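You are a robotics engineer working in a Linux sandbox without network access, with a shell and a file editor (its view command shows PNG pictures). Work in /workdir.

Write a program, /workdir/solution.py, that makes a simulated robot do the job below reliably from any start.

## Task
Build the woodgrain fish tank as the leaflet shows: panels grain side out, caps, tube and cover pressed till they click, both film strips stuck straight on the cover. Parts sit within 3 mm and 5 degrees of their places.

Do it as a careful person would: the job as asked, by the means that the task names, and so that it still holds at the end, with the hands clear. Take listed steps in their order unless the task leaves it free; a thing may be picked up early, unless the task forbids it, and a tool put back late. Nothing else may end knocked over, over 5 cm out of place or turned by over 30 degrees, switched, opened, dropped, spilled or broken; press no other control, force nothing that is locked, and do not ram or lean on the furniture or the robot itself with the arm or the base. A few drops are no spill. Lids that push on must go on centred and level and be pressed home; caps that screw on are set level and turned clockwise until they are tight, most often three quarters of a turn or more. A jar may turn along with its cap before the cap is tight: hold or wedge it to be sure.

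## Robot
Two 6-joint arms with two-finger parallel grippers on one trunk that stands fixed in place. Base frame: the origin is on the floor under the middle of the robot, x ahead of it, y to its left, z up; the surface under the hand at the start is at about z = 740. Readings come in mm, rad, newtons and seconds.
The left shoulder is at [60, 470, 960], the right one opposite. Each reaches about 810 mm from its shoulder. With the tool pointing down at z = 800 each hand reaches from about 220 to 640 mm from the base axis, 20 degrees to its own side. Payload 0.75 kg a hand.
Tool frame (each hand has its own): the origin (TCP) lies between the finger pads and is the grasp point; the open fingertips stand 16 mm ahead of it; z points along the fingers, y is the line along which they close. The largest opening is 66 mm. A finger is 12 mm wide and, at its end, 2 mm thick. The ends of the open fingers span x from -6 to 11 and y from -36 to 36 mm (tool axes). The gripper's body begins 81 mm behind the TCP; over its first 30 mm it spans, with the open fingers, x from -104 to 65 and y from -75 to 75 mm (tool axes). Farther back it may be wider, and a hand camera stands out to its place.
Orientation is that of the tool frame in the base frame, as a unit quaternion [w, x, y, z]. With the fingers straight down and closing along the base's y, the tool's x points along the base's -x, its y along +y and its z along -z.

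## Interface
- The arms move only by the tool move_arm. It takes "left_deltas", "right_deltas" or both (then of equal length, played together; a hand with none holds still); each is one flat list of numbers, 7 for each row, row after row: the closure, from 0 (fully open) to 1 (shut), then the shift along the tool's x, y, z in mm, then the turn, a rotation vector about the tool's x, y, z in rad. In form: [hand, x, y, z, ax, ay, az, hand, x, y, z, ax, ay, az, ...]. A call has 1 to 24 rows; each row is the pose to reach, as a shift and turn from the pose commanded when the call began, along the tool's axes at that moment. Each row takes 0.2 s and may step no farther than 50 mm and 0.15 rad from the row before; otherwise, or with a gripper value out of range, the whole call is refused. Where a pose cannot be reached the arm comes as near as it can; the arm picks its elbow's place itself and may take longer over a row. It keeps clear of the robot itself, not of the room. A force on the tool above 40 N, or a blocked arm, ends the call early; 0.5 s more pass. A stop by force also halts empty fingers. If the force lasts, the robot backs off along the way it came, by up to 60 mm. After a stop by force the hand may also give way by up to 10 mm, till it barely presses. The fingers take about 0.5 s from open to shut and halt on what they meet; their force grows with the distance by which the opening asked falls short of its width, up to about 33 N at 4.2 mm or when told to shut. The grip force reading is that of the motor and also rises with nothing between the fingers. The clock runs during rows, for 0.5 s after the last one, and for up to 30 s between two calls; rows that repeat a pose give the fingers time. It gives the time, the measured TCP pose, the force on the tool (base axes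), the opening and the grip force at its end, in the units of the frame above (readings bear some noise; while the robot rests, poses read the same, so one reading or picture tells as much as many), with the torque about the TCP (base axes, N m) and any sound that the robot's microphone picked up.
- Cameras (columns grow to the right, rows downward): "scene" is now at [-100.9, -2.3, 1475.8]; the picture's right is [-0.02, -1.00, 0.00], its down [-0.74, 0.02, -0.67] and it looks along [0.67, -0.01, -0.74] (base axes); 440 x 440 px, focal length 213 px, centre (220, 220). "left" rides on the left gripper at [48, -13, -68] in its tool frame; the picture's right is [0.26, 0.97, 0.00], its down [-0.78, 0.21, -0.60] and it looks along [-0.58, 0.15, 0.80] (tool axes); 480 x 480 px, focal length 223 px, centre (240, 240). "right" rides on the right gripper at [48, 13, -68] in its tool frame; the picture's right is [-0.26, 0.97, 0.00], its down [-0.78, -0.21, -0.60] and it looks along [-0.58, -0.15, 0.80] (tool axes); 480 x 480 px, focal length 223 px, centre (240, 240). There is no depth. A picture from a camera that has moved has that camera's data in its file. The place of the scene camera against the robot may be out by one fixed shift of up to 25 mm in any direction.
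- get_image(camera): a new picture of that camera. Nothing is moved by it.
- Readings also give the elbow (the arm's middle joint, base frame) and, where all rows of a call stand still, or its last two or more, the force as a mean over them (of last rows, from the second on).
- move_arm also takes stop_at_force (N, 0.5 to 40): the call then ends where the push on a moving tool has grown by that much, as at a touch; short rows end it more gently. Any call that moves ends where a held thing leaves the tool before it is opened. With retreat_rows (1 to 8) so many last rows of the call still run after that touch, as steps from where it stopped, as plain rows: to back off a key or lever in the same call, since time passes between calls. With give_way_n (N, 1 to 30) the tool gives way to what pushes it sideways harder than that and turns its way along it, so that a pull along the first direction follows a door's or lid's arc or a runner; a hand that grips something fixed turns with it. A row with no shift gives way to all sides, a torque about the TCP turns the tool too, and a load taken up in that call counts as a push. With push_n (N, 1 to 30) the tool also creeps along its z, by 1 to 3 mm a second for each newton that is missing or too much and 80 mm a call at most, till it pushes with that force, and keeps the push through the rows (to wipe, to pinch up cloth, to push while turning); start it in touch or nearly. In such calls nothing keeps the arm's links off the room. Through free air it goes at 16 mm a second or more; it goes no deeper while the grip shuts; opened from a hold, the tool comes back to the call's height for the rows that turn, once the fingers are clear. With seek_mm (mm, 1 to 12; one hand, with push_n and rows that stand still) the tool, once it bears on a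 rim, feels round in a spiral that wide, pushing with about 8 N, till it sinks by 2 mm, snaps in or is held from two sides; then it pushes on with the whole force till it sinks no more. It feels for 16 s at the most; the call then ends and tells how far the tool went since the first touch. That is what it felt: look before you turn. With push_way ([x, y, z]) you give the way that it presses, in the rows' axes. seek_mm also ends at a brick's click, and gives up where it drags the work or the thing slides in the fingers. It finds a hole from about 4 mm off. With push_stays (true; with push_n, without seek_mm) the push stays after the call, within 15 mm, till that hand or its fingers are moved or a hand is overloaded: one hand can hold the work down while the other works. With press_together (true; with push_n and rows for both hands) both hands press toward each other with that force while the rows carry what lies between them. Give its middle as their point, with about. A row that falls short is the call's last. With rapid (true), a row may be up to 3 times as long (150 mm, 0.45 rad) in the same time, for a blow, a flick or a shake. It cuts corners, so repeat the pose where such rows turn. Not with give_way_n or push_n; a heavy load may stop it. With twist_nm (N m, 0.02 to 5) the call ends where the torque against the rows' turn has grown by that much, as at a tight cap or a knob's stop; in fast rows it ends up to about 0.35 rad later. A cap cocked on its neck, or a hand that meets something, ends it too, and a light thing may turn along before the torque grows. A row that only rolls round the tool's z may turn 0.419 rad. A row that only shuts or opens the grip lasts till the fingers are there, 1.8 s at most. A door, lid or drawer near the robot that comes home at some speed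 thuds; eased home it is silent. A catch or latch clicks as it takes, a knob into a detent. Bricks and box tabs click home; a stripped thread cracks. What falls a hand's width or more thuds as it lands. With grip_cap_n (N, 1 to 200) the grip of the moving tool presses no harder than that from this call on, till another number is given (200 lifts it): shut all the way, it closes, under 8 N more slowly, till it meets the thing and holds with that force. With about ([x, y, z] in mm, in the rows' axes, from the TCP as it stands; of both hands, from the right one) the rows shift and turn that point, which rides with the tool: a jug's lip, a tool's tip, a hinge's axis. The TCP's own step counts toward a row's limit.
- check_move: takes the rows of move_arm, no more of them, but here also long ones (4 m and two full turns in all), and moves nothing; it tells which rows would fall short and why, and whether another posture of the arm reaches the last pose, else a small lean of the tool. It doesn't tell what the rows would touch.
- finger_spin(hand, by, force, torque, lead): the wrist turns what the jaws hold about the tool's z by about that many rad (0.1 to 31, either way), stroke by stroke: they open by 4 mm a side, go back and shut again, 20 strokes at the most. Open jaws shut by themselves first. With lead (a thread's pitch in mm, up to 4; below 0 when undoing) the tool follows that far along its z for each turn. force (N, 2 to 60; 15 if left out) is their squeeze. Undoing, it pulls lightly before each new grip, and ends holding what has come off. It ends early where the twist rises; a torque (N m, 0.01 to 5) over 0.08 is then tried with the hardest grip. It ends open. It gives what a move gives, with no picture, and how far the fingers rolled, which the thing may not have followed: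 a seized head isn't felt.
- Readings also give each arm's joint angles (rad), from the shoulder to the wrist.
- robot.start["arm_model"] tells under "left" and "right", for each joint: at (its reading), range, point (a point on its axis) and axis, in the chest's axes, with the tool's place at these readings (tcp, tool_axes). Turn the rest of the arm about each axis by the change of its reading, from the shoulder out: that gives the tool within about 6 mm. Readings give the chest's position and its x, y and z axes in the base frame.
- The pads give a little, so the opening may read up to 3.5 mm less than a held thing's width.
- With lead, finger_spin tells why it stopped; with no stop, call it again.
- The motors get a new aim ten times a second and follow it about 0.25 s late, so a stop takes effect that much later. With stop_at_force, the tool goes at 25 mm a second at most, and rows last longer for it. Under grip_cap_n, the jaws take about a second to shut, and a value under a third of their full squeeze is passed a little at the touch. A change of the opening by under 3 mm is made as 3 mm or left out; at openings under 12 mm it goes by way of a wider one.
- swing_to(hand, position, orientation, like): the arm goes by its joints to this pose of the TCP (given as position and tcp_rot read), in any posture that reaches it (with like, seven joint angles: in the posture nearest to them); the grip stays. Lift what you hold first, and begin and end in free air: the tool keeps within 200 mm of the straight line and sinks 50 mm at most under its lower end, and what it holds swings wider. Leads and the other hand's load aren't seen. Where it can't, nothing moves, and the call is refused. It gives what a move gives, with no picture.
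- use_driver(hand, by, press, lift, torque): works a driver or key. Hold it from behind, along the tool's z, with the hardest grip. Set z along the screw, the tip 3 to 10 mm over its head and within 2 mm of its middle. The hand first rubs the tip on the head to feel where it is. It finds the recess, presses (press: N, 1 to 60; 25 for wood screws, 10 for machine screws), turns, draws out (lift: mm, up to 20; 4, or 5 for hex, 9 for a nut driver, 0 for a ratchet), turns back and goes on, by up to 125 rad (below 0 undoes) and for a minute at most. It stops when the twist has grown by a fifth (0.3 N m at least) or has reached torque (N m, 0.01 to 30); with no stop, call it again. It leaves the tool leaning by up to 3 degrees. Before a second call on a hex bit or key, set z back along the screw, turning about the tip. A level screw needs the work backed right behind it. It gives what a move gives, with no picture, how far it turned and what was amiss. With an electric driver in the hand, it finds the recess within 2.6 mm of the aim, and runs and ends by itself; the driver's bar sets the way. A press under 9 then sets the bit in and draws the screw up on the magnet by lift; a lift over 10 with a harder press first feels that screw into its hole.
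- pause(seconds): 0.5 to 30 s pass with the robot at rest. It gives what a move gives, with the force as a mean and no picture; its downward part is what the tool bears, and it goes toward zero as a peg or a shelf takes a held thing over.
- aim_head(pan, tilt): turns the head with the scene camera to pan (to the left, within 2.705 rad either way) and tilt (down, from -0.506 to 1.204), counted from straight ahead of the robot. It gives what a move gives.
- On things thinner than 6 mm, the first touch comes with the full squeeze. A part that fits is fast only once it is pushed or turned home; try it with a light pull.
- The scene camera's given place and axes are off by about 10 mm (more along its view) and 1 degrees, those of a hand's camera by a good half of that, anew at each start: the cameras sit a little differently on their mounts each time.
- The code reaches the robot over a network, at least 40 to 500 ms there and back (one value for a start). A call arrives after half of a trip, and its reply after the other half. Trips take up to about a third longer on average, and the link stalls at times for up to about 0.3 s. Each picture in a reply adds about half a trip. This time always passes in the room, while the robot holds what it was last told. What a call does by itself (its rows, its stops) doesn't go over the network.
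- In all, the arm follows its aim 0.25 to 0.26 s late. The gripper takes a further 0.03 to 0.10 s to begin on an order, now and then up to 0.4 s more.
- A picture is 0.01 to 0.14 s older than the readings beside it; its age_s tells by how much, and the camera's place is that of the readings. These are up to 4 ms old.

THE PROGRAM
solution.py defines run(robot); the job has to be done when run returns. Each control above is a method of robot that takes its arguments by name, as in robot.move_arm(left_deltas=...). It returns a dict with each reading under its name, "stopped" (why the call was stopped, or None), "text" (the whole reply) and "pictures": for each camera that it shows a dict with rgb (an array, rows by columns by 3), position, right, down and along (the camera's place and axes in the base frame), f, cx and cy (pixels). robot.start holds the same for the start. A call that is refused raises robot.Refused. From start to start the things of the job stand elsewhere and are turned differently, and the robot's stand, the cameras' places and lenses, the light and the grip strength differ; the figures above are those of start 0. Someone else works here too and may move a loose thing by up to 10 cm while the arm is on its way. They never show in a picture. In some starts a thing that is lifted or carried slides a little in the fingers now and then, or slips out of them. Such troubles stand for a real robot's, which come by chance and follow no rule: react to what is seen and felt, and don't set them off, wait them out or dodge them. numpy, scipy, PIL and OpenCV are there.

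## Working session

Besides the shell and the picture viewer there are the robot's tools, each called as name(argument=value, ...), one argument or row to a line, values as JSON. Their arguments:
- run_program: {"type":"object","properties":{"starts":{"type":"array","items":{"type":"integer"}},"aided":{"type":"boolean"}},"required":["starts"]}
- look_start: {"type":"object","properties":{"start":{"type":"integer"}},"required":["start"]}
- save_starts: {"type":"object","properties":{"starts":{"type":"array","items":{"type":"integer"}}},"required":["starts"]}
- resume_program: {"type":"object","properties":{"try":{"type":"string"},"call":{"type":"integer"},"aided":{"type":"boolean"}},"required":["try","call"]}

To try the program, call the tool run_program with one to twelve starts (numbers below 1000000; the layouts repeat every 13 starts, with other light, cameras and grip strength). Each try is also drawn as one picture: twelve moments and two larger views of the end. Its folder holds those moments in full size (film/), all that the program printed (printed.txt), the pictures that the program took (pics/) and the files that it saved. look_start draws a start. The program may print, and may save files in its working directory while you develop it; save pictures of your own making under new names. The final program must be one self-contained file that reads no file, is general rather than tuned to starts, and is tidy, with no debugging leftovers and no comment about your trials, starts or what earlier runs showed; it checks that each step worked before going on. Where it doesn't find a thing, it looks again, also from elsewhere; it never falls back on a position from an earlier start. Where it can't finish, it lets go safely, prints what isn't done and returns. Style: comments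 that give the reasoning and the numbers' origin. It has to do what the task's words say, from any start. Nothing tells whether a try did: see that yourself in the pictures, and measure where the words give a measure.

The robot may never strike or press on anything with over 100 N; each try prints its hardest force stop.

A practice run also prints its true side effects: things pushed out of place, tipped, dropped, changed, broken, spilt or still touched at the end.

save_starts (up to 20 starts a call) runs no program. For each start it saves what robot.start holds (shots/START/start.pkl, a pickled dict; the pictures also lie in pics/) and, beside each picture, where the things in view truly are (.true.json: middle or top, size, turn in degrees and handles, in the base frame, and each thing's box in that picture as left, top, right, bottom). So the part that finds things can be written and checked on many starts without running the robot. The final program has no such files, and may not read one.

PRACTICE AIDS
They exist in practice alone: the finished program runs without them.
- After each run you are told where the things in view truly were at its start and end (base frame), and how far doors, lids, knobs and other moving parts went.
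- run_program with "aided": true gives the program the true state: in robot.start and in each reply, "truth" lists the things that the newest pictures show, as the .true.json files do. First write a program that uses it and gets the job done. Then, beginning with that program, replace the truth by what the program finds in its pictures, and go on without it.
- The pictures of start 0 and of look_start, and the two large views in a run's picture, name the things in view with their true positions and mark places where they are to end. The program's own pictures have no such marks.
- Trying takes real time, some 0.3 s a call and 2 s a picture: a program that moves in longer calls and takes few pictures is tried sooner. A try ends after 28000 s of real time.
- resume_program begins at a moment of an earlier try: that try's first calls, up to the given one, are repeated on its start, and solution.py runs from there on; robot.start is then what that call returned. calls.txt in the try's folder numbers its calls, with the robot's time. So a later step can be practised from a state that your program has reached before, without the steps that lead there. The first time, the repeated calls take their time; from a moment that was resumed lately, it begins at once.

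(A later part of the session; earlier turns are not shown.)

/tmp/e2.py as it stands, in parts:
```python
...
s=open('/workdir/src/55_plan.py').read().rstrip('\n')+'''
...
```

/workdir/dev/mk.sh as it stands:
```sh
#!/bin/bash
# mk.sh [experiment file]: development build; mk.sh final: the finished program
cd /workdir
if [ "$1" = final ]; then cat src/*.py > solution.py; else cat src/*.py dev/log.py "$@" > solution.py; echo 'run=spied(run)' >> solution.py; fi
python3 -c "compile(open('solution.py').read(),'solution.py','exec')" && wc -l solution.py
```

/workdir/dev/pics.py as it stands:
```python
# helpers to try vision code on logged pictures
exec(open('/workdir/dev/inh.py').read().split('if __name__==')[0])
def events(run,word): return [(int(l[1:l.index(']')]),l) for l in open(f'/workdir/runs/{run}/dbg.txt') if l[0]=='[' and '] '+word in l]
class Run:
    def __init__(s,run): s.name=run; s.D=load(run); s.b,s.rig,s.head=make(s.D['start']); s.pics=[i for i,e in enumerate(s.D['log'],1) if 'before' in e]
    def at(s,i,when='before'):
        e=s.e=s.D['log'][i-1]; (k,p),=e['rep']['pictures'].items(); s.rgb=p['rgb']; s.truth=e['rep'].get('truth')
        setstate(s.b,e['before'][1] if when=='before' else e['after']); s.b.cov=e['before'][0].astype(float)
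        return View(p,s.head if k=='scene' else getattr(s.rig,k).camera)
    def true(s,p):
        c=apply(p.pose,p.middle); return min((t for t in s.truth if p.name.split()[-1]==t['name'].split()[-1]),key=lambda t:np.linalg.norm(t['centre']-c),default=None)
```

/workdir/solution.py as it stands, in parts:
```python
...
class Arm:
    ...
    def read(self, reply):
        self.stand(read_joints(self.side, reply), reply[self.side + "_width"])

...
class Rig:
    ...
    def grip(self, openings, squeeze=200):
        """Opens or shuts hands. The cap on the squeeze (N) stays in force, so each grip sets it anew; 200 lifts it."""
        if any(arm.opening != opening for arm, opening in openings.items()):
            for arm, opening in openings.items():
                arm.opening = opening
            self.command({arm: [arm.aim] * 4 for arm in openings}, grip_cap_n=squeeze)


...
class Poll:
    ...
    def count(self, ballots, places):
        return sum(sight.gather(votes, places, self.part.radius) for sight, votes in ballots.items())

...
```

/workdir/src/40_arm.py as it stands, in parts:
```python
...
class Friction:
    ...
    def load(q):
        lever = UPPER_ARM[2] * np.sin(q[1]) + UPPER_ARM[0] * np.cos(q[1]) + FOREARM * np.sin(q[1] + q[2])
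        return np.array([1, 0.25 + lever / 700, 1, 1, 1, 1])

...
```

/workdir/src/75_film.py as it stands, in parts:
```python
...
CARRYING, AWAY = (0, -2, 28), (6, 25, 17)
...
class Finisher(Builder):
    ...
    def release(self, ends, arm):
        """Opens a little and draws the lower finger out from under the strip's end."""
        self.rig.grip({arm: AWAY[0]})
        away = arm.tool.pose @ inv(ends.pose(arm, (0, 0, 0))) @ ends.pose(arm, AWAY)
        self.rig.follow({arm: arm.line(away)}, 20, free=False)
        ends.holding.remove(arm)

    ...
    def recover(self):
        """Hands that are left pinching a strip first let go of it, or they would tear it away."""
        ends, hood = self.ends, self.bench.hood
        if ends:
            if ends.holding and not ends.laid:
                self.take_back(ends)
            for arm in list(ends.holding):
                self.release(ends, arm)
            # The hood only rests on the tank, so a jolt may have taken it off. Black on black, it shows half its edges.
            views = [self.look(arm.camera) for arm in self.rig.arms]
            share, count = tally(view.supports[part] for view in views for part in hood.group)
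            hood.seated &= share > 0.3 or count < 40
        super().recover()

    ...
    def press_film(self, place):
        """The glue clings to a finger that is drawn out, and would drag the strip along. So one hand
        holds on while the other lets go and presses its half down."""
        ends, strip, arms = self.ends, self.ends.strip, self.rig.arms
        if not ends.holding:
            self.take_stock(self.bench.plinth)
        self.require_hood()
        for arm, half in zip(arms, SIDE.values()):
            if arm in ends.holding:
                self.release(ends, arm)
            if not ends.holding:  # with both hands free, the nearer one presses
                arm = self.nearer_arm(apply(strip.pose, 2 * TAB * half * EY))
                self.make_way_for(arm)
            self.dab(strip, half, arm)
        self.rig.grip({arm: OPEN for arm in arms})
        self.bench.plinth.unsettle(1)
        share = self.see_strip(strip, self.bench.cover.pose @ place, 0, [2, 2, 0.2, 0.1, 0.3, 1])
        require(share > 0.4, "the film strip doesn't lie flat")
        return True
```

```bash
cd /workdir && ls src && cat src/4*.py | head -420
```

```text
10_geom.py
20_shapes.py
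25_parts.py
30_vision.py
40_arm.py
45_bench.py
50_find.py
55_plan.py
60_skills.py
65_handle.py
70_build.py
75_film.py
80_job.py
# ----------------------------------------------------------------------------
# Moving the arms. Paths are lists of true joint angles; the errors of the
# readings and the joints' friction are added on the way to the command.
# ----------------------------------------------------------------------------

class Trouble(Exception):
    """A step went wrong in a way that a new look and a new plan may mend."""


def require(condition, complaint):
    if not condition:
        raise Trouble(complaint)


class Friction:
    """A joint stops short of its command by a bias (its load) plus half its dead band,
    signed by the way it came. A filter per joint learns both as the arm moves."""

    # Command less reading, in rad, for a stretched arm; the shoulder's shrinks with its load.
    TYPICAL = np.array([[0, 2.5], [-25, 21], [-5, 4], [0, 2], [-2.5, 2], [0, 2]]) * 1e-3
    SCATTER = 0.0025

    def __init__(self):
        self.state = self.TYPICAL.copy()
        self.drift = np.array([np.diag([0.002, 0.08 * half]) ** 2 for half in self.TYPICAL[:, 1]])
        self.cov = 9 * self.drift

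    @staticmethod
    def load(q):
        lever = UPPER_ARM[2] * np.sin(q[1]) + UPPER_ARM[0] * np.cos(q[1]) + FOREARM * np.sin(q[1] + q[2])
        return np.array([1, 0.25 + lever / 700, 1, 1, 1, 1])

    def lag(self, q, way=0):
        return (self.state[:, 0] + way * self.state[:, 1]) * self.load(q)

    def learn(self, q, lag, way, travel):
        self.cov += self.drift * min(travel + 0.03, 1.0)
        for j in np.flatnonzero(way):
            h = np.array([1, way[j]]) * self.load(q)[j]
            gain = self.cov[j] @ h / (h @ self.cov[j] @ h + self.SCATTER ** 2)
            self.state[j] += gain * (lag[j] - h @ self.state[j])
            self.cov[j] -= np.outer(gain, h @ self.cov[j])


OPEN, ROW_TIME = 66.0, 0.2
# The joints' ranges less a margin, cut short where the elbow or the wrist would come straight.
LIMITS = np.array([[-1.0, 2.0], [-1.0, 1.2], [0.45, 2.7], [-2.9, 2.9], [0.25, 2.12], [-2.97, 2.97]])
STIFFNESS = np.array([100, 350, 350, 60, 115, 30])  # N m / rad: read torque against command less reading
PARK = np.array([-0.35, -0.3, 1.9, 0, 1.54, 0])  # high up at the side, out of the scene camera's way


@functools.lru_cache(None)
def hand_points(side, opening):
    """Points all over a hand, and the room that each needs: none at the fingertips, 6 mm at the palm."""
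    # Behind its pad a finger looks set back, but it bumps into things as if it were flat.
    fingers = [skin(finger_shape(sign)[:2], 4) * [1, depth, 1] + [0, sign * opening / 2, 0] for sign in (1, -1) for depth in (0, 1)]
    roots = [skin(finger_shape(sign)[2:], 10) + [0, sign * opening / 2, 0] for sign in (1, -1)]
    points = np.vstack([*fingers, *roots, skin(palm_shape(side), 13)])
    points = points[np.unique(points // 2, axis=0, return_index=True)[1]]
    return points, np.minimum(0.08 * (14 - points[:, 2]), 6)


class Arm:
    def __init__(self, world, side):
        self.side, self.tool, self.friction = side, Tool(world, side), Friction()
        # The mount as the task gives it: 15 degrees round the tool, leaning in by 36.7 degrees.
        mount = turn(2, -15 * DEG * SIDE[side]) @ shift(49.2, 0, -68) @ turn(1, -36.7 * DEG) @ turn(2, 90 * DEG)
        self.camera = Node(world, side, self.tool, mount)
        self.camera.doubt([4, 4, 5, 0.5, 0.5, 0.5])
        self.fingers = [Fixture(world, "finger", self.tool, pieces=finger_shape(sign)) for sign in (1, -1)]
        self.limbs = [*self.fingers, Fixture(world, "palm", self.tool, pieces=palm_shape(side)),
                      Fixture(world, "forearm", self.tool, pieces=forearm_shape())]
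        self.aim, self.opening, self.width = None, OPEN, OPEN
        self.held = self.grasp = None
        self.adrift = True  # the commanded pose, from which rows count, isn't known exactly

    def limb_frames(self, angles, opening):
        forearm = shift(z=-HAND) @ turn(2, SIDE[self.side] * angles[5]) @ turn(1, -angles[4])
        return [shift(y=opening / 2), shift(y=-opening / 2), np.eye(4), forearm]

    def stand(self, joints, width):
        self.tool.moved_to(joints)
        self.width = width
        for limb, frame in zip(self.limbs, self.limb_frames(joints, width)):
            limb.local = frame

    def read(self, reply):
        self.stand(read_joints(self.side, reply), reply[self.side + "_width"])

    def feels(self, grasp):
        """Whether the shut fingers stand at the grasp's width; the pads give by up to 3.5 mm."""
        return max(grasp.width - 4.5, 0.3) < self.width < grasp.width + 2.5

    def pieces(self, angles, opening):
        pose = self.pose_at(angles)
        return [(piece, pose @ frame) for limb, frame in zip(self.limbs, self.limb_frames(angles, opening))
                for piece in limb.pieces]

    def cloud(self, angles, opening):
        """The hand and forearm as points with margins, in the tool's frame."""
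        points, margins = hand_points(self.side, round(opening))
        bone = apply(self.limb_frames(angles, opening)[3], np.outer(np.linspace(0, -FOREARM, 8), EZ))
        return np.vstack([points, bone]), np.r_[margins, np.full(len(bone), 50)]

    def strain(self, angles):
        """Grows as a joint nears its limit, and is infinite beyond."""
        readings = angles - self.tool.local[:6]
        room = np.minimum(readings - LIMITS[:, 0], LIMITS[:, 1] - readings)
        return np.where((room > 0).all(-1), 2 * np.exp(-room / 0.12).sum(-1), np.inf)

    def eased(self, angles):
        return np.clip(angles, *(LIMITS + [0.05, -0.05]).T + self.tool.local[:6])

    def solve(self, pose):
        return inverse(self.side, inv(self.tool.origin) @ pose)

    def pose_at(self, angles):
        return self.tool.origin @ forward(self.side, angles)

    def line(self, *goals, steps=0):
        """The path of straight moves through these poses, each in so many steps or as many as it needs."""
        poses = []
        for start, goal in zip((self.tool.pose, *goals), goals):
            way = untwist(inv(start) @ goal)
            count = steps or int(max(np.linalg.norm(way[:3]) / 8, np.linalg.norm(way[3:]) / 0.08)) + 1
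            poses += [start @ twist(way * (i + 1) / count) for i in range(count)]
        return list(self.solve(np.array(poses)))

    def reading_for(self, angles):
        return angles - self.tool.basis(angles - self.tool.local[:6]) @ self.tool.local

    def pushing(self, pose, force):
        """The command that bends the joints' springs so far that the hand, held at the pose, exerts the force."""
        q = self.reading_for(self.solve(pose))
        torques = force @ jacobian(self.side, q, apply(forward(self.side, q), TIP))[:3] / 1000
        return q + self.friction.lag(q, np.clip(torques / 0.2, -1, 1)) + torques / STIFFNESS

    def rows(self, commands):
        origin = inv(forward(self.side, self.aim))
        return [float(value) for q in commands
                for value in (1 - self.opening / OPEN, *untwist(origin @ forward(self.side, q)))]


def strides(side, path):
    """The length of each step of a path. A radian of the hand's turn, or of any joint's,
    counts as 340 mm, as the limits for a row (50 mm, 0.15 rad) have it."""
    poses = [forward(side, q) for q in path]
    steps = np.array([untwist(inv(a) @ b) for a, b in zip(poses, poses[1:])])
    turns = np.maximum(np.linalg.norm(steps[:, 3:], axis=1), np.abs(np.diff(path, axis=0)).max(1))
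    return np.maximum(np.linalg.norm(steps[:, :3], axis=1), 340 * turns) + 1e-6


def resample(path, places, ticks):
    return np.stack([np.interp(ticks, places, column) for column in path.T], 1)


class Rig:
    """The robot's two arms."""

    def __init__(self, robot, world):
        self.robot, self.clicks = robot, 0
        self.arms = self.left, self.right = [Arm(world, side) for side in SIDE]
        self.take(robot.start)

    def other(self, arm):
        return self.right if arm is self.left else self.left

    def take(self, reply):
        for arm in self.arms:
            arm.read(reply)
        self.clicks += bool(re.search("heard:.*(snap|click)", reply["text"]))
        return reply

    def swing(self, arm, angles):
        """The one move to an absolute pose; after it the commanded pose is known."""
        pose = forward(arm.side, angles)
        self.take(self.robot.swing_to(hand=arm.side, position=pose[:3, 3].tolist(),
                                      orientation=np.roll(Rotation.from_matrix(pose[:3, :3]).as_quat(), 1).tolist(),
                                      like=np.insert(angles, 2, 0).tolist()))
        arm.aim, arm.adrift = angles, False

    def command(self, tracks, **options):
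        """Plays equally long lists of commanded joint angles, with rows put in where a step
        is too long for one. Tells whether they ran to their end."""
        tracks = {arm: np.array([arm.aim, *track]) for arm, track in tracks.items()}
        splits = np.max([strides(arm.side, track) for arm, track in tracks.items()], 0) // 47 + 1
        ticks = np.concatenate([i + np.arange(1, n + 1) / n for i, n in enumerate(splits)])
        for first in range(0, len(ticks), 24):
            batch = {arm: resample(track, np.arange(len(track)), ticks[first:first + 24]) for arm, track in tracks.items()}
            rows = {arm.side + "_deltas": arm.rows(track) for arm, track in batch.items()}
            reply = self.take(self.robot.move_arm(**rows, **options))
            cut_short = reply["stopped"] or "out of reach" in reply["text"]
            for arm, track in batch.items():
                arm.aim, arm.adrift = (arm.tool.joints, True) if cut_short else (track[-1], arm.adrift)
            if cut_short:
                return False
        return True

    def follow(self, paths, speed=210.0, free=True, **options):
        """Moves arms along their paths, point by point together (mm/s). `free` says that they touch nothing.

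        The last command is held for two rows while the joints catch up, and then put in the
        middle of the dead band, where they stay put instead of creeping on."""
        paths = {arm: np.array([arm.tool.angles, *path]) for arm, path in paths.items()}
        places = np.r_[0, np.cumsum(np.max([strides(arm.side, path) for arm, path in paths.items()], 0))]
        count = int(places[-1] / (ROW_TIME * speed)) + 1
        tracks, wanted = {}, {}
        for arm, path in paths.items():
            angles = resample(path, places, np.linspace(0, places[-1], count + 1))
            wanted[arm] = np.array([arm.reading_for(q) for q in angles])
            ways = np.clip(np.diff(wanted[arm], axis=0) * count / 0.001, -1, 1)
            track = [q + arm.friction.lag(q, way) for q, way in zip(wanted[arm][1:], ways)]
            tracks[arm] = track + [track[-1]] * 2 + [wanted[arm][-1] + arm.friction.lag(wanted[arm][-1])]
        done = self.command(tracks, **options)
        if done and free:
            for arm, q in wanted.items():
                way = np.sign(q[-1] - q[-2]) * (np.abs(q[-1] - q[-2]) * count > Friction.SCATTER)
                arm.friction.learn(q[-1], tracks[arm][-2] - arm.tool.joints, way, np.abs(q[-1] - q[0]).max())
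        return done

    def grip(self, openings, squeeze=200):
        """Opens or shuts hands. The cap on the squeeze (N) stays in force, so each grip sets it anew; 200 lifts it."""
        if any(arm.opening != opening for arm, opening in openings.items()):
            for arm, opening in openings.items():
                arm.opening = opening
            self.command({arm: [arm.aim] * 4 for arm in openings}, grip_cap_n=squeeze)


# ----------------------------------------------------------------------------
# The kit: how each part can lie and be gripped, and where it belongs.
# ----------------------------------------------------------------------------

# The tool's pose on the part, the width gripped, the opening to come with, and a penalty. Where there is
# little to hold on to, the hand sinks by some mm more before it shuts, till the fingertips are on the board.
# Into a grasp with a finger `inside` a hollow part, the hand goes along its fingers, not straight down.
Grasp = collections.namedtuple("Grasp", "pose width opening penalty sink inside", defaults=[0, False])

TILTS = np.arange(-60, 61, 7.5) * DEG
# The corners of a fingertip, and the middle of the pad behind it.
TIP_CORNERS, TIP = np.array([[-0.4, 0, 13.5], [9.9, 0, 13.5]]), np.array([4.6, 0, 8])
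PALMS = skin(palm_shape("left") + palm_shape("right"), 8)


def pinches(point, closing, width, play, penalty=0.0, down=-EZ, sink=0):
    """Grasps at every tilt about the closing line and with the hand either way round.
    The pads lie over the point, and the fingertips reach just as far down as it."""
    grasps = []
    for sign, tilt in itertools.product((1, -1), TILTS):
        pose = np.eye(4)
        pose[:3, :3] = np.column_stack([np.cross(sign * closing, down), sign * closing, down])
        pose = pose @ turn(1, tilt)
        reach = ((TIP_CORNERS - TIP) @ pose[:3, :3].T @ down).max()
        pose[:3, 3] = point - reach * down - pose[:3, :3] @ TIP
        grasps.append(Grasp(pose, width, min(width + 2 * play, OPEN), penalty + 0.6 * tilt ** 2, sink))
    return grasps


def turned(rest, first, last, step=5):
    return [turn(2, yaw * DEG) @ rest for yaw in range(first, last, step)]


ANY_WAY, EITHER_END = turned(np.eye(4), 0, 360), turned(np.eye(4), -90, 90)


class Part(Node):
    """A loose thing. `rests` are the poses in which it can lie on a flat top; lifted by `rise`,
    it is clear of its holder or seat, and an empty hand is clear of it. `presses` are the ways
    to bear on its top. One that isn't steady would fall over or roll if it were set down; a limp
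    one has its shape, and can be taken, only where it lies on the block."""

    def __init__(self, world, name, pieces, rests, grasps=(), presses=(), rise=45.0, steady=True, limp=False):
        super().__init__(world, name, world.board, pieces=pieces)
        self.rests, self.presses, self.rise, self.steady, self.limp = rests, presses, rise, steady, limp
        # A hand that leans far over would touch the part with its palm or its camera.
        body = Room([(piece, np.eye(4)) for piece in pieces])
        self.grasps = [grasp for grasp in grasps if body.admits(grasp.pose, PALMS, 5)]
        corners = np.vstack([piece.points for piece in pieces])
        self.middle, self.radius = (corners.min(0) + corners.max(0)) / 2, np.linalg.norm(np.ptp(corners, axis=0)) / 2
        self.small, self.skin = self.radius < 50, skin(pieces, max(self.radius / 25, 3))
        self.found = self.sought = self.fallen = self.felt_upside_down = False
        self.inspected_at = np.inf  # where it last was looked at closely
        self.balked = 0  # how often it wouldn't go home since it was last gripped

    @property
    def centre(self):
        return apply(self.pose, self.middle)

    @property
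    def inspected(self):
        return np.linalg.norm(self.centre - self.inspected_at) < 12

    @property
    def toppled(self):
        return self.small and not self.hand and self.pose[2, 2] < 0.5

    @property
    def capsized(self):
        """Whether it is the cover and has rolled over, or is held from its open side."""
        return self is self.world.cover and (self.local[2, 2] > 0 if self.hand else self.pose[2, 2] < 0.8)

    @property
    def unclear(self):
        """Whether it needs a close look. From afar it can't be told how a toppled cap or a fallen cover lies."""
        doubtful = self.toppled or self.capsized or (self.fallen and self is self.world.cover)
        return doubtful and not (self.inspected or self.hand)

    @property
    def stands(self):
        """Whether it can be set down upright to be gripped anew."""
        return self.steady and not self.capsized

    @property
    def group(self):
        """The part and all that is built on it."""
        return [part for part in self.world.parts if part.rides_on(self)]

    @property
    def doubled(self):
        """Whether it has been fitted onto another panel, cap or strip, so that its middle lies within that one."""
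        likes = [other for other in self.world.parts if other.found and other is not self and other.name[-3:] == self.name[-3:]]
        return any((np.abs(apply(inv(other.pose), self.centre) - other.middle) < np.ptp(other.skin, axis=0) / 2 + 1.5).all()
                   for other in likes)

    def mark(self, found):
        for part in self.group:
            part.found, part.sought = found, False

    def tire_of(self, used):
        """Makes a grasp and its likes dearer, so that a second try doesn't fail as the first did."""
        self.grasps, self.presses = (
            [g._replace(penalty=g.penalty + (np.abs((g.pose - used.pose) * [60, 60, 60, 1]).max() < 10)) for g in grasps]
            for grasps in (self.grasps, self.presses))

    def unsettle(self, mm):
        """It may have slid by about so much: between the pads, or on what it stands on."""
        if self.hand:
            self.doubt(mm * np.array([1, 0.1, 1, 0.2, 2, 0.2]), inv(self.local) @ shift(*TIP))
        else:
            self.doubt(mm * np.array([1, 1, 0.1, 0.05, 0.05, 0.5]), inv(self.pose) @ shift(*self.pose[:3, 3]))


def make_panel(world, length):
    # By its faces anywhere along the top; one that lies flat, across its edges.
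    places = np.arange(-90, 91, 15.0)
    places = places[np.abs(places) < length / 2 - 10]
    grasps = [g for y in places for g in pinches([0, y, 21], EX, 4, 6, (y / 60) ** 2)]
    grasps += [g for y in places for s in (-1, 1) for g in pinches([-s, y, 20], EZ, 40, 5, 3, s * EX, sink=4.5)]
    rests = [rest for s in (-1, 1) for rest in turned(shift(z=2) @ turn(1, s * np.pi / 2) @ shift(z=-20), -90, 90)]
    name = "long panel" if length > 150 else "short panel"
    return Part(world, name, panel_shape(length), rests, grasps, rise=62, steady=False)


def make_cap(world):
    ways = [turn(2, a)[:3, 0] for a in np.arange(0, 180, 15) * DEG]
    grasps = [g for closing in ways for g in pinches([0, 0, 3.5], closing, 15, 5)]
    # Where room is short, it is taken higher up and with less play.
    grasps += [g for closing in ways for g in pinches([0, 0, 6.5], closing, 15, 3, 1.5)]
    # One that lies on its side, with its x down, is taken by its sides, so near its top that the
    # fingertips don't stick out under it once it is upright; or else from end to end.
    for down, closing in (turn(2, roll * DEG)[:3, :2].T for roll in (0, -20, 20)):
        grasps += pinches((5.5 - 8 * abs(down[1])) * down + 10.5 * EZ, closing, 15, 3, 0.5 + abs(down[1]), down)
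    grasps += pinches([5, 0, 9.6], EZ, 19, 5, 2, EX)
    rests = [np.eye(4), *turned(shift(-9, 0, 7.6) @ turn(1, np.pi / 2), 0, 360, 45)]
    # Fingertips 6 mm apart straddle the dome's top; wider apart, they would cock the cap. Their ends have to be level.
    presses = [Grasp(shift(z=12) @ pose @ shift(*-6.6 * EZ - TIP_CORNERS.mean(0)), 0, 6, (lean / 20) ** 2)
               for lean in range(-24, 25, 8) for pose in turned(turn(0, np.pi + lean * DEG), 0, 360, 20)]
    return Part(world, "cap", cap_shape(), rests, grasps, presses)


def make_tube(world):
    # Its seat is at the end of the arms' reach, so the hand may also lean round it toward the robot.
    grasps = [g for lean in (0, 15) for closing, _, up in [turn(1, -lean * DEG)[:3, :3].T] for y in range(-30, 31, 15)
              for g in pinches(y * EY - (5.5 - lean / 15) * up, closing, 15, 6, (y / 30) ** 2 + lean / 40, -up)]
    return Part(world, "tube", tube_shape(), turned(shift(z=8), -90, 90), grasps, pinches([0, 0, 6.5], EX, 0, 4.5), steady=False)


UPSIDE_DOWN = shift(z=30) @ turn(1, np.pi)  # the cover on its flat top


def make_cover(world):
    grasps = [g for y in range(-45, 46, 15) for g in pinches([0, y, 1.5], EX, 56, 5, (y / 30) ** 2, sink=3)]
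    # One that has rolled over is taken by an end wall, 18 mm deep from its open side.
    grasps += [g._replace(pose=g.pose @ shift(z=18), inside=True)
               for y in span(93.5) for g in pinches([2, y, 0], EY, 3, 8, 2, EZ) if g.pose[2, 2] > 0.7]
    presses = [g for pose in turned(np.eye(4), 0, 180, 45) for g in pinches([4, 0, 30], pose[:3, 0], 0, 4.5)]
    return Part(world, "cover", cover_shape(), ANY_WAY, grasps, presses)


SIGHTS = 14  # the filter keeps track of where so many past pictures were taken from


class Bench(World):
    """The green board and all that stands on or round it."""

    def __init__(self):
        super().__init__()
        self.board = Node(self, "board", pieces=board_shape())
        self.viewpoints = itertools.cycle([Node(self, "viewpoint") for _ in range(SIGHTS)])
        self.complete_sights = []  # those of the first search that found all parts
        self.platform = Fixture(self, "platform", pieces=platform_shape())
        self.table = Fixture(self, "table", self.board, pieces=table_shape())
        self.rack = Fixture(self, "rack", self.board, shift(-68, 280), rack_shape())
        self.block = Fixture(self, "block", self.board, shift(-107.5, 0), block_shape())
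        self.rest = Fixture(self, "rest", self.board, shift(-110, -300), rest_shape())

        self.plinth = Part(self, "plinth", plinth_shape(), EITHER_END, [
            g for x, y in POSTS for closing in (EX, EY)
            for g in pinches([x, y, 26] - 3 * np.sign([x, y, 0]) * closing, closing, 18, 8)])
        self.panels = [make_panel(self, length) for length in (121, 121, 201, 201)]
        self.caps = [make_cap(self) for _ in POSTS]
        self.tank = Part(self, "tank", tank_shape(), EITHER_END,
                         [g for x in span(58.5) for g in pinches([x, 0, 94], EX, 3, 9)], rise=75)
        self.hood = Part(self, "hood", hood_shape(), ANY_WAY,
                         pinches([HANDLE, 0, 12], EX, 12, 7) + pinches([HANDLE, 0, 12], EY, 44, 8, 1.0))
        self.tube = make_tube(self)
        self.cover = make_cover(self)
        self.strips = [Part(self, "film strip", strip_shape(DROOP), turned(ON_BLOCK, -90, 90), limp=True) for _ in STRIP_HOMES]
        self.leaflet = Part(self, "leaflet", leaflet_shape(), turned(np.eye(4), -40, 41))
        # Of things of one colour the larger comes first, as the smaller would fit into its outline.
        self.parts = [self.leaflet, self.plinth, self.hood, self.cover, self.tank,
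```

```bash
cd /workdir && ls runs/047_start191 runs/049_start198 runs/044_start169 runs/048* | head -80; grep -n ">>" runs/047_start191/dbg.txt | tail -8; grep -n ">>" runs/049_start198/dbg.txt | tail -5;  grep -n ">>" runs/044_start169/dbg.txt | tail -8
```

```text
runs/044_start169:
calls.txt
ck133.pkl
ck162.pkl
ck190.pkl
ck223.pkl
ck252.pkl
ck284.pkl
ck29.pkl
ck312.pkl
ck347.pkl
ck376.pkl
ck417.pkl
ck42.pkl
ck459.pkl
ck491.pkl
ck535.pkl
ck567.pkl
ck68.pkl
ck93.pkl
dbg.txt
film
film.png
log.pkl
pics
printed.txt
solution.py

runs/047_start191:
calls.txt
ck131.pkl
ck160.pkl
ck201.pkl
ck232.pkl
ck264.pkl
ck29.pkl
ck295.pkl
ck321.pkl
ck354.pkl
ck386.pkl
ck40.pkl
ck444.pkl
ck485.pkl
ck516.pkl
ck558.pkl
ck66.pkl
ck733.pkl
ck90.pkl
dbg.txt
film
film.png
log.pkl
pics
printed.txt
solution.py

runs/048_start191:
calls.txt
film
film.png
pics
printed.txt
solution.py

runs/049_start198:
calls.txt
ck107.pkl
ck148.pkl
ck177.pkl
ck221.pkl
ck261.pkl
ck29.pkl
ck302.pkl
ck330.pkl
ck358.pkl
ck406.pkl
ck43.pkl
ck435.pkl
ck471.pkl
ck515.pkl
156:[196]   >> None | heard: snap
182:[227]   >> None | heard: snap
209:[259]   >> None | heard: snap
239:[290]   >> None | heard: snap
318:[381]   >> None | heard: snap
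333:[398]   >> stopped in row 6 (right hand): the held thing left the tool; the commanded pose is now the measured one | heard: thud
367:[439]   >> None | heard: snap
459:[563]   >> stopped in row 10 (right hand): the force on the tool passed its limit at 82 N (the readings are from after the stop); the commanded pose is now the measured one | 
244:[297]   >> None | heard: snap
267:[325]   >> None | heard: snap
356:[430]   >> None | heard: snap
391:[466]   >> None | heard: snap
484:[601]   >> stopped in row 1: the simulation cannot go on; the commanded pose is now the measured one | heard: pop
143:[185]   >> None | heard: snap
175:[218]   >> None | heard: snap
200:[247]   >> None | heard: snap
231:[279]   >> None | heard: snap
311:[371]   >> None | heard: snap
346:[412]   >> None | heard: snap
393:[461]   >> stopped in row 7 (right hand): the force on the tool passed its limit at 40 N (the readings are from after the stop); the commanded pose is now the measured one | 
```

```bash
cd /workdir && cat src/80_job.py; cat dev/dabf.py; cat dev/rel.py
```

```text
# ----------------------------------------------------------------------------
# The job
# ----------------------------------------------------------------------------

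class Worker(Finisher):
    def prepare(self):
        """Puts the plinth where the hands can do all that is left. If there is no such place, each step finds its own."""
        self.take_stock(*self.bench.parts)
        require(self.bench.plinth.found, "the plinth isn't in sight")
        station = self.best_station(self.efforts_ahead)
        if station is not None:
            self.shift_plinth(station)
        return True

    def retire(self, arm):
        """Sets down what the hand still holds, and takes it out of the way."""
        if arm.held:
            self.put_aside(arm)
        self.stand_aside(arm)
        return True


def run(robot):
    worker = Worker(robot)
    todo = [("finding the kit", worker.get_bearings), ("the plinth", worker.prepare)]
    for name, parts, seat in steps(worker.bench):
        if worker.bench.tank in parts:  # once that is in, only the round caps are left to drag the plinth by
            todo.append(("making room for the film", worker.prepare))
        todo.append((name, worker.advance, parts, seat))
    todo += [(f"{doing} the film strip on the {name}", step, place) for name, place in FILM_PLACES.items()
             for doing, step in (("laying", worker.lay_film), ("pressing", worker.press_film))]
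    try:
        while todo:
            worker.persist(*todo[0][1:])
            del todo[0]
        print("The fish tank is built.")
    except (Trouble, robot.Refused) as trouble:
        print(f"Gave up: {trouble}. Not done: {', '.join(name for name, *_ in todo)}.")
    for arm in worker.rig.arms:
        try:
            worker.persist(worker.retire, arm)
        except (Trouble, robot.Refused) as trouble:
            print(f"The {arm.side} hand isn't put away: {trouble}.")
import sys,glob,pickle,numpy as np,re
from scipy.spatial.transform import Rotation
for f in [f for a in sys.argv[1:] for f in sorted(glob.glob(f'/workdir/runs/{a}*/log.pkl'))]:
    D=pickle.load(open(f,'rb'))['log']; out=[]
    for l in open(f.replace('log.pkl','dbg.txt')):
        m=re.match(r'\[(\d+)\] dab film strip (\w+)',l)
        if not m: continue
        i,s=int(m[1]),m[2]; F=[]
        for e in D[i:i+14]:
            d=e['kw'].get(s+'_deltas')
            if d and len(d)==28 and d[7:14]==d[21:] and d[:7]!=d[7:14]: F.append(e['rep'].get(s+'_mean force',e['rep'][s+'_force'])[2]); R=Rotation.from_quat(np.roll(e['rep'][s+'_tcp_rot'],-1)).as_matrix()
        out.append(f"{s[0]}({R[2,0]:.1f}) "+','.join(f'{x:.0f}' for x in F))
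    print(f.split('/')[-2],*out,sep='  ')
# rel.py run a b: errors of the held part and of the plinth at each picture
exec(open('/workdir/dev/pics.py').read())
R=Run(sys.argv[1]); b=R.b
for i in R.pics:
    if not int(sys.argv[2])<=i<=int(sys.argv[3]): continue
    out=[]
    for w in ('before','after'):
        v=R.at(i,w)
        for p in [p for p in b.parts if p.hand]+[b.plinth]:
            t=R.true(p)
            if t: out.append(f"{p.name[:4]} {apply(p.pose,p.middle)-t['centre']} {(np.degrees(yaw_of(p.pose))-t['yaw']+45)%90-45:.1f}")
        out.append('|')
    print(i,v.camera.name[0],*out)
```

```bash
cd /workdir && cat > dev/jl2.py <<'E'
import sys,pickle,numpy as np
np.set_printoptions(precision=1,suppress=True,linewidth=220)
D=pickle.load(open(f'/workdir/runs/{sys.argv[1]}/log.pkl','rb'))['log']
for i in range(int(sys.argv[2]),min(int(sys.argv[3]),len(D))):
    e=D[i]; r=e['rep']
    if 'clock' not in r or e['name']=='get_image': continue
    kw=e['kw']
    print(i+1,f"{r['clock']:.1f}",''.join(s[0] for s in ('left','right') if s+'_deltas' in kw),len(kw.get('left_deltas',kw.get('right_deltas',[])))//7,kw.get('grip_cap_n',''),
      'L',np.array(r['left_position']),np.array(r['left_force']),r['left_width'],r['left_gripper_force'],'R',np.array(r['right_position']),np.array(r['right_force']),r['right_width'],r['right_gripper_force'],(r['stopped'] or '')[:60])
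E
python3 dev/jl2.py 047_start191 550 566; echo; python3 dev/jl2.py 049_start198 584 603; echo; python3 dev/jl2.py 044_start169 452 464
```

```text
552 1185.2 lr 6  L [459.6 126.3 909.5] [ 0.3 -2.2  0.4] 0.0 31.7 R [469.5 -45.9 919.9] [-0.9  1.2 -0.2] 0.0 31.7 
553 1187.0 lr 5  L [461.3 127.4 907.9] [-0.2 -1.2 -1.3] 0.0 32.2 R [471.8 -44.9 918.1] [-1.3  0.2 -1.5] 0.0 31.9 
554 1188.7 lr 5  L [464.8 127.5 908. ] [ 0.9 -1.5 -0.2] 0.0 31.9 R [474.1 -44.9 918.9] [ 0.6  2.5 -1.1] 0.0 31.9 
555 1190.5 lr 5  L [466.5 126.8 907.2] [ 0.  -0.9  1.9] 0.0 31.9 R [476.9 -45.5 917.4] [1.3 2.6 0.1] 0.0 32.0 
558 1192.7 lr 2  L [466.5 126.7 907.3] [ 0.9 -0.5 -0.5] 0.0 31.6 R [476.9 -45.5 917.5] [0.7 1.7 0.4] 0.0 32.3 
559 1194.4 l 4  L [466.3 126.4 907.4] [-0.6 -0.9 -0.9] 6.1 0.1 R [476.9 -45.6 917.6] [ 0.6  1.4 -1.5] 0.0 31.6 
560 1197.3 l 11  L [452.1 149.6 918.5] [ 0.5 -0.2 -0.8] 6.1 0.1 R [476.7 -45.6 917.6] [ 0.5  1.8 -0.2] 0.0 32.0 
561 1199.1 l 4  L [452.1 149.6 918.7] [-0.9  0.4 -1.2] 0.0 24.1 R [476.7 -45.6 917.7] [ 1.1  0.7 -0.2] 0.0 32.6 
562 1204.7 l 24  L [442.8  58.6 962.1] [-3.5  3.  -0.7] 0.0 24.3 R [476.7 -45.7 917.7] [-0.2  0.8  0.1] 0.0 31.8 
563 1207.5 l 10  L [480.4  54.7 944.9] [-1.4  2.2 -1. ] 0.0 23.9 R [483.4 -48.3 928.3] [-1.  -0.6 -1.5] 2.3 31.3 stopped in row 10 (right hand): the force on the tool passed
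564 1209.0 r 4  L [480.4  54.7 944.9] [-0.5  0.9 -1.1] 0.0 24.2 R [483.5 -48.  929.1] [-1.3 -1.8 -2. ] 6.5 0.9 
565 1212.4 r 13  L [480.4  54.6 945. ] [-0.4  0.9 -0.2] 0.0 24.3 R [476.3 -75.  949.1] [ 1.1  1.7 -3.1] 6.5 0.5 
566 1214.9 l 9  L [ 481.3   55.  1013.8] [ 0.6 -0.2  0.6] 0.0 23.8 R [476.1 -75.  949.2] [ 1.8  1.1 -2. ] 6.5 0.8 


453 962.5 lr 7  L [523.3  82.9 942.1] [ 1.  -0.8  0.4] 0.1 33.2 R [ 518.3 -102.1  933.1] [ 1.9  1.2 -0.3] 0.1 31.1 
454 964.6 lr 6  L [523.9  81.7 942.8] [ 2.  -0.9  0.3] 0.1 32.8 R [ 518.7 -103.2  929.8] [-2.3 -0.9 -1.2] 0.1 31.5 
455 966.4 lr 5  L [524.4  81.8 939.6] [-0.2 -1.  -0.9] 0.1 33.5 R [ 519.  -103.8  928.4] [-0.1  1.1 -0.3] 0.1 31.3 
456 968.3 lr 5  L [524.7  82.8 937.6] [ 1.9 -0.4  1. ] 0.1 32.8 R [ 519.8 -102.9  928.2] [0.2 0.7 0.9] 0.1 31.2 
459 970.5 lr 2  L [524.6  82.7 937.8] [1.7 0.2 0. ] 0.1 32.8 R [ 519.8 -102.8  928.3] [-0.6 -0.5 -0.2] 0.1 30.9 
460 972.2 l 4  L [524.4  82.5 938. ] [ 0.7 -0.8  0.2] 6.1 0.1 R [ 519.7 -102.7  928.4] [-0.8  0.4 -0.8] 0.1 30.9 
461 974.2 l 11  L [522.9  96.4 949.1] [-2.8  1.  -0.4] 6.1 0.1 R [ 520.3 -103.3  929.1] [ 2.3  2.1 -0.1] 0.1 30.8 stopped in row 7 (right hand): the force on the tool passed 
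462 975.7 l 4  L [522.2  95.7 948.8] [-2.5  0.9  0.1] 0.0 24.9 R [ 520.3 -103.3  929.1] [ 1.5  0.  -0.1] 0.1 31.1 
463 980.0 l 17  L [513.    4.  967.3] [-2.6  2.9 -0.9] 0.0 24.7 R [ 520.3 -103.3  928.9] [1.6 0.5 0.7] 0.1 31.3 
464 982.4 l 8  L [514.8   2.9 943.5] [-1.8  1.4 -0.9] 0.0 24.9 R [ 520.2 -103.3  928.9] [ 0.4  0.3 -0.3] 0.1 30.9 Traceback (most recent call last):
  File "/workdir/dev/jl2.py", line 3, in <module>
    D=pickle.load(open(f'/workdir/runs/{sys.argv[1]}/log.pkl','rb'))['log']
                  ~~~~^^^^^^^^^^^^^^^^^^^^^^^^^^^^^^^^^^^^^^^^^^^^^
FileNotFoundError: [Errno 2] No such file or directory: '/workdir/runs/049_start198/log.pkl'
```

```bash
cd /workdir && python3 - <<'E'
p='src/75_film.py'; s=open(p).read()
old='''        """The glue clings to a finger that is drawn out, and would drag the strip along. So one hand
        holds on while the other lets go and presses its half down."""
'''
new='''        """The glue clings to a finger that is drawn out, and would drag the strip along. So one hand
        holds on while the other lets go, and stays under its end till that one has pressed its half down."""
'''
assert s.count(old)==1; s=s.replace(old,new)
old='''                self.release(ends, arm)
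            if not ends.holding:  # with both hands free, the nearer one presses
'''
new='''                self.release(ends, arm)
            # The pinch has done its work. Kept up, it would tie that arm to the cover as the glue takes.
            self.rig.grip({other: AWAY[0] for other in ends.holding})
            if not ends.holding:  # with both hands free, the nearer one presses
'''
assert s.count(old)==1; s=s.replace(old,new)
open(p,'w').write(s)
E
dev/mk.sh final && diff solution.py bak/final_057.py; df -h /workdir | tail -1
```

```text
2752 solution.py
2689c2689
<         holds on while the other lets go, and stays under its end till that one has pressed its half down."""
---
>         holds on while the other lets go and presses its half down."""
2697,2698d2696
<             # The pinch has done its work. Kept up, it would tie that arm to the cover as the glue takes.
<             self.rig.grip({other: AWAY[0] for other in ends.holding})
/dev/vda        252G   31G   51G  38% /
```

run_program(
  starts=[234,235,236],
  aided=false,
)

```text
start 234: the program ran to its end; ended at 1186 s after 609 calls; force stops 0; side effects: none; picture: runs/058_start234/film.png
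truly, at the start (base frame, mm): fish tank plinth middle [509.0, 30.0, 777.0], turned -90.0 degrees; long woodgrain panel middle [394.0, 280.0, 777.0], turned -90.0 degrees; long woodgrain panel middle [432.0, 280.0, 777.0], turned -90.0 degrees; short woodgrain panel middle [318.0, 280.0, 777.0], turned -90.0 degrees; short woodgrain panel middle [356.0, 280.0, 777.0], turned -90.0 degrees; small clear tank middle [537.0, 270.0, 809.0], turned -90.0 degrees; small tank hood middle [530.0, -344.0, 764.0], turned 92.0 degrees; small woodgrain film strip middle [310.0, 0.0, 772.0], turned -90.0 degrees; small woodgrain film strip middle [365.0, 0.0, 772.0], turned -90.0 degrees; corner cap middle [318.0, 111.0, 758.0], turned -24.0 degrees; corner cap middle [344.0, -188.0, 758.0], turned -176.0 degrees; corner cap middle [697.0, -268.0, 749.0], turned 96.0 degrees; corner cap middle [374.0, -146.0, 758.0], turned 137.0 degrees; lamp tube middle [335.0, -300.0, 768.0], turned -90.0 degrees; light cover middle [401.0, -342.0, 764.0], turned 88.0 degrees; waxed film block middle [338.0, 0.0, 761.0], turned -90.0 degrees
truly, at the end (base frame, mm): fish tank plinth middle [475.0, -14.0, 777.0], turned -91.0 degrees; long woodgrain panel middle [541.0, -15.0, 777.0], turned 89.0 degrees; long woodgrain panel middle [407.0, -12.0, 777.0], turned -91.0 degrees; short woodgrain panel middle [476.0, 93.0, 777.0], turned 179.0 degrees; short woodgrain panel middle [473.0, -120.0, 777.0], turned -1.0 degrees; small clear tank middle [475.0, -14.0, 817.0], turned -91.0 degrees; small tank hood middle [476.0, -14.0, 887.0], turned -91.0 degrees; small woodgrain film strip middle [518.0, -15.0, 911.0], turned -91.0 degrees; small woodgrain film strip middle [489.0, -14.0,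 901.0], turned -91.0 degrees; corner cap middle [540.0, -122.0, 807.0], turned 57.0 degrees; corner cap middle [405.0, -120.0, 807.0], turned -162.0 degrees; light cover middle [506.0, -15.0, 896.0], turned -91.0 degrees; wooden tube rest middle [336.0, -300.0, 761.0], turned -90.0 degrees; wooden panel stand middle [375.0, 280.0, 758.0], turned -90.0 degrees
The fish tank is built.

start 235: the program ran to its end; ended at 1328 s after 664 calls; force stops 1, the hardest at 40 N; side effects: aq hood on the floor; aq tube on the floor; aq cover on the floor; aq film0 on the floor; picture: runs/058_start235/film.png
truly, at the start (base frame, mm): fish tank plinth middle [548.0, 47.0, 777.0], turned -89.0 degrees; long woodgrain panel middle [440.0, 326.0, 777.0], turned -89.0 degrees; long woodgrain panel middle [478.0, 326.0, 777.0], turned -89.0 degrees; short woodgrain panel middle [364.0, 325.0, 777.0], turned -89.0 degrees; short woodgrain panel middle [402.0, 326.0, 777.0], turned -89.0 degrees; small clear tank middle [582.0, 317.0, 809.0], turned -89.0 degrees; small tank hood middle [630.0, -256.0, 764.0], turned -10.0 degrees; small woodgrain film strip middle [358.0, 45.0, 772.0], turned -89.0 degrees; small woodgrain film strip middle [413.0, 46.0, 772.0], turned -89.0 degrees; corner cap middle [366.0, -59.0, 758.0], turned -95.0 degrees; corner cap middle [419.0, -128.0, 758.0], turned 9.0 degrees; corner cap middle [455.0, -133.0, 758.0], turned -104.0 degrees; corner cap middle [580.0, -110.0, 758.0], turned 71.0 degrees; lamp tube middle [386.0, -255.0, 768.0], turned -89.0 degrees; light cover middle [467.0, -334.0, 764.0], turned -88.0 degrees; waxed film block middle [385.0, 45.0, 761.0], turned -89.0 degrees
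truly, at the end (base frame, mm): fish tank plinth middle [516.0, 22.0, 777.0], turned -86.0 degrees; long woodgrain panel middle [583.0, 27.0, 777.0], turned 94.0 degrees; long woodgrain panel middle [450.0, 18.0, 777.0], turned -86.0 degrees; short woodgrain panel middle [509.0, 129.0, 777.0], turned -176.0 degrees; short woodgrain panel middle [522.0, -84.0, 777.0], turned 4.0 degrees; small clear tank middle [516.0, 22.0, 817.0], turned -86.0 degrees; small tank hood middle [484.0, 100.0, 18.0], turned -66.0 degrees; small woodgrain film strip middle [604.0, -13.0, 843.0], turned -118.0 degrees; corner cap middle [442.0, 125.0, 807.0], turned -17.0 degrees; wooden panel stand middle [419.0, 326.0, 758.0], turned -89.0 degrees; wooden tube rest middle [385.0, -255.0, 761.0], turned -89.0 degrees; folded teal t-shirt middle [529.0, -719.0, 769.0], turned -89.0 degrees
Gave up: the hood isn't on the tank. Not done: pressing the film strip on the top, laying the film strip on the slope, pressing the film strip on the slope.

start 236: the program ran to its end; ended at 1510 s after 647 calls; force stops 0; side effects: none; picture: runs/058_start236/film.png
truly, at the start (base frame, mm): fish tank plinth middle [500.0, 50.0, 777.0], turned -90.0 degrees; long woodgrain panel middle [394.0, 330.0, 777.0], turned -90.0 degrees; long woodgrain panel middle [432.0, 330.0, 777.0], turned -90.0 degrees; short woodgrain panel middle [318.0, 330.0, 777.0], turned -90.0 degrees; short woodgrain panel middle [356.0, 330.0, 777.0], turned -90.0 degrees; small clear tank middle [537.0, 320.0, 809.0], turned -90.0 degrees; small tank hood middle [540.0, -250.0, 764.0], turned -90.0 degrees; small woodgrain film strip middle [310.0, 50.0, 772.0], turned -90.0 degrees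; small woodgrain film strip middle [365.0, 50.0, 772.0], turned -90.0 degrees; corner cap middle [366.0, 191.0, 758.0], turned 52.0 degrees; corner cap middle [359.0, -83.0, 758.0], turned 98.0 degrees; corner cap middle [415.0, -102.0, 758.0], turned -90.0 degrees; corner cap middle [364.0, -127.0, 758.0], turned 159.0 degrees; lamp tube middle [335.0, -250.0, 768.0], turned -90.0 degrees; light cover middle [417.0, -250.0, 764.0], turned -90.0 degrees; waxed film block middle [338.0, 50.0, 761.0], turned -90.0 degrees
truly, at the end (base frame, mm): fish tank plinth middle [472.0, 37.0, 777.0], turned -90.0 degrees; long woodgrain panel middle [539.0, 37.0, 777.0], turned 90.0 degrees; long woodgrain panel middle [405.0, 38.0, 777.0], turned -90.0 degrees; short woodgrain panel middle [472.0, -69.0, 777.0], turned 0.0 degrees; short woodgrain panel middle [472.0, 143.0, 777.0], turned -180.0 degrees; small clear tank middle [473.0, 36.0, 817.0], turned -90.0 degrees; small tank hood middle [474.0, 37.0, 887.0], turned -90.0 degrees; small woodgrain film strip middle [515.0, 36.0, 912.0], turned -90.0 degrees; small woodgrain film strip middle [486.0, 35.0, 900.0], turned -90.0 degrees; corner cap middle [405.0, 144.0, 807.0], turned -170.0 degrees; light cover middle [504.0, 37.0, 896.0], turned -90.0 degrees; wooden panel stand middle [377.0, 330.0, 758.0], turned -90.0 degrees; wooden tube rest middle [334.0, -250.0, 761.0], turned -90.0 degrees; folded teal t-shirt middle [479.0, -719.0, 769.0], turned -89.0 degrees; folded teal t-shirt middle [496.0, -714.0, 749.0], turned -91.0 degrees
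The fish tank is built.
```

```bash
cd /workdir; ls runs/058_start235/film; awk '$1>=470 && $1<=560' runs/058_start235/calls.txt | cut -c1-60 | paste - - - ; ls runs/058_start235/pics | grep png | tail -150 | head -70 | tr '\n' ' '
```

```text
00_0s.png
01_34s.png
02_100s.png
03_153s.png
04_222s.png
05_322s.png
06_493s.png
07_646s.png
08_843s.png
09_989s.png
10_1148s.png
11_1328s.png
470 960.7 s move_arm	471 962.1 s move_arm	472 963.4 s move_arm
473 964.6 s move_arm	474 965.9 s move_arm	475 967.2 s move_arm
476 968.5 s move_arm	477 969.9 s move_arm	478 971.2 s move_arm
479 972.8 s move_arm	480 975.0 s move_arm	481 975.2 s get_image
482 979.9 s move_arm	483 983.4 s move_arm	484 985.2 s move_arm
485 989.2 s move_arm	486 993.5 s move_arm	487 993.7 s get_image
488 994.2 s get_image	489 997.4 s move_arm	490 997.5 s get_image
491 998.0 s get_image	492 1000.2 s move_arm	493 1001.7 s move_arm
494 1003.8 s move_arm	495 1005.5 s move_arm	496 1007.1 s move_arm
497 1008.6 s move_arm	498 1010.2 s move_arm	499 1012.1 s move_arm
500 1014.4 s move_arm	501 1016.6 s move_arm	502 1018.9 s move_arm
503 1022.6 s move_arm	504 1024.1 s move_arm	505 1025.6 s move_arm
506 1027.2 s move_arm	507 1028.9 s move_arm	508 1031.0 s move_arm
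509 1036.4 s move_arm	510 1039.3 s move_arm	511 1040.7 s move_arm
512 1043.0 s move_arm	513 1044.9 s move_arm	514 1045.0 s get_image
515 1045.5 s get_image	516 1047.8 s move_arm	517 1049.8 s move_arm
518 1051.7 s move_arm	519 1053.5 s move_arm	520 1059.0 s move_arm
521 1064.5 s move_arm	522 1066.3 s move_arm	523 1069.4 s move_arm
524 1070.9 s move_arm	525 1073.7 s move_arm	526 1075.6 s move_arm
527 1078.4 s move_arm	528 1078.6 s get_image	529 1079.1 s get_image
530 1083.7 s move_arm	531 1084.5 s swing_to	532 1089.0 s move_arm
533 1089.9 s swing_to	534 1090.0 s get_image	535 1094.6 s move_arm
536 1096.5 s move_arm	537 1096.6 s get_image	538 1099.4 s move_arm
539 1099.6 s get_image	540 1103.5 s move_arm	541 1107.8 s move_arm
542 1110.3 s move_arm	543 1110.5 s get_image	544 1113.3 s move_arm
545 1113.5 s get_image	546 1117.4 s move_arm	547 1124.8 s move_arm
548 1124.9 s get_image	549 1128.0 s move_arm	550 1128.1 s get_image
551 1131.7 s move_arm	552 1131.8 s get_image	553 1134.5 s move_arm
554 1134.6 s get_image	555 1137.4 s move_arm	556 1140.6 s move_arm
557 1140.8 s get_image	558 1143.8 s move_arm	559 1144.0 s get_image
560 1147.6 s move_arm		
138_right.png 143_right.png 149_left.png 154_left.png 159_right.png 170_right.png 174_left.png 176_right.png 177_left.png 180_left.png 184_left.png 188_left.png 192_left.png 199_left.png 202_left.png 207_right.png 209_left.png 210_right.png 213_right.png 216_right.png 221_right.png 226_left.png 233_left.png 235_left.png 237_right.png 239_left.png 240_right.png 242_right.png 247_right.png 258_right.png 262_right.png 268_right.png 271_right.png 275_left.png 278_right.png 279_left.png 281_left.png 289_left.png 293_left.png 298_scene.png 300_left.png 302_left.png 306_right.png 308_right.png 312_right.png 327_right.png 330_right.png 335_right.png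 339_right.png 342_left.png 344_right.png 345_left.png 347_left.png 358_left.png 364_right.png 372_right.png 374_right.png 377_left.png 379_right.png 380_left.png 382_left.png 386_left.png 395_left.png 399_left.png 405_left.png 407_left.png 411_right.png 413_left.png 414_right.png 417_right.png 
```

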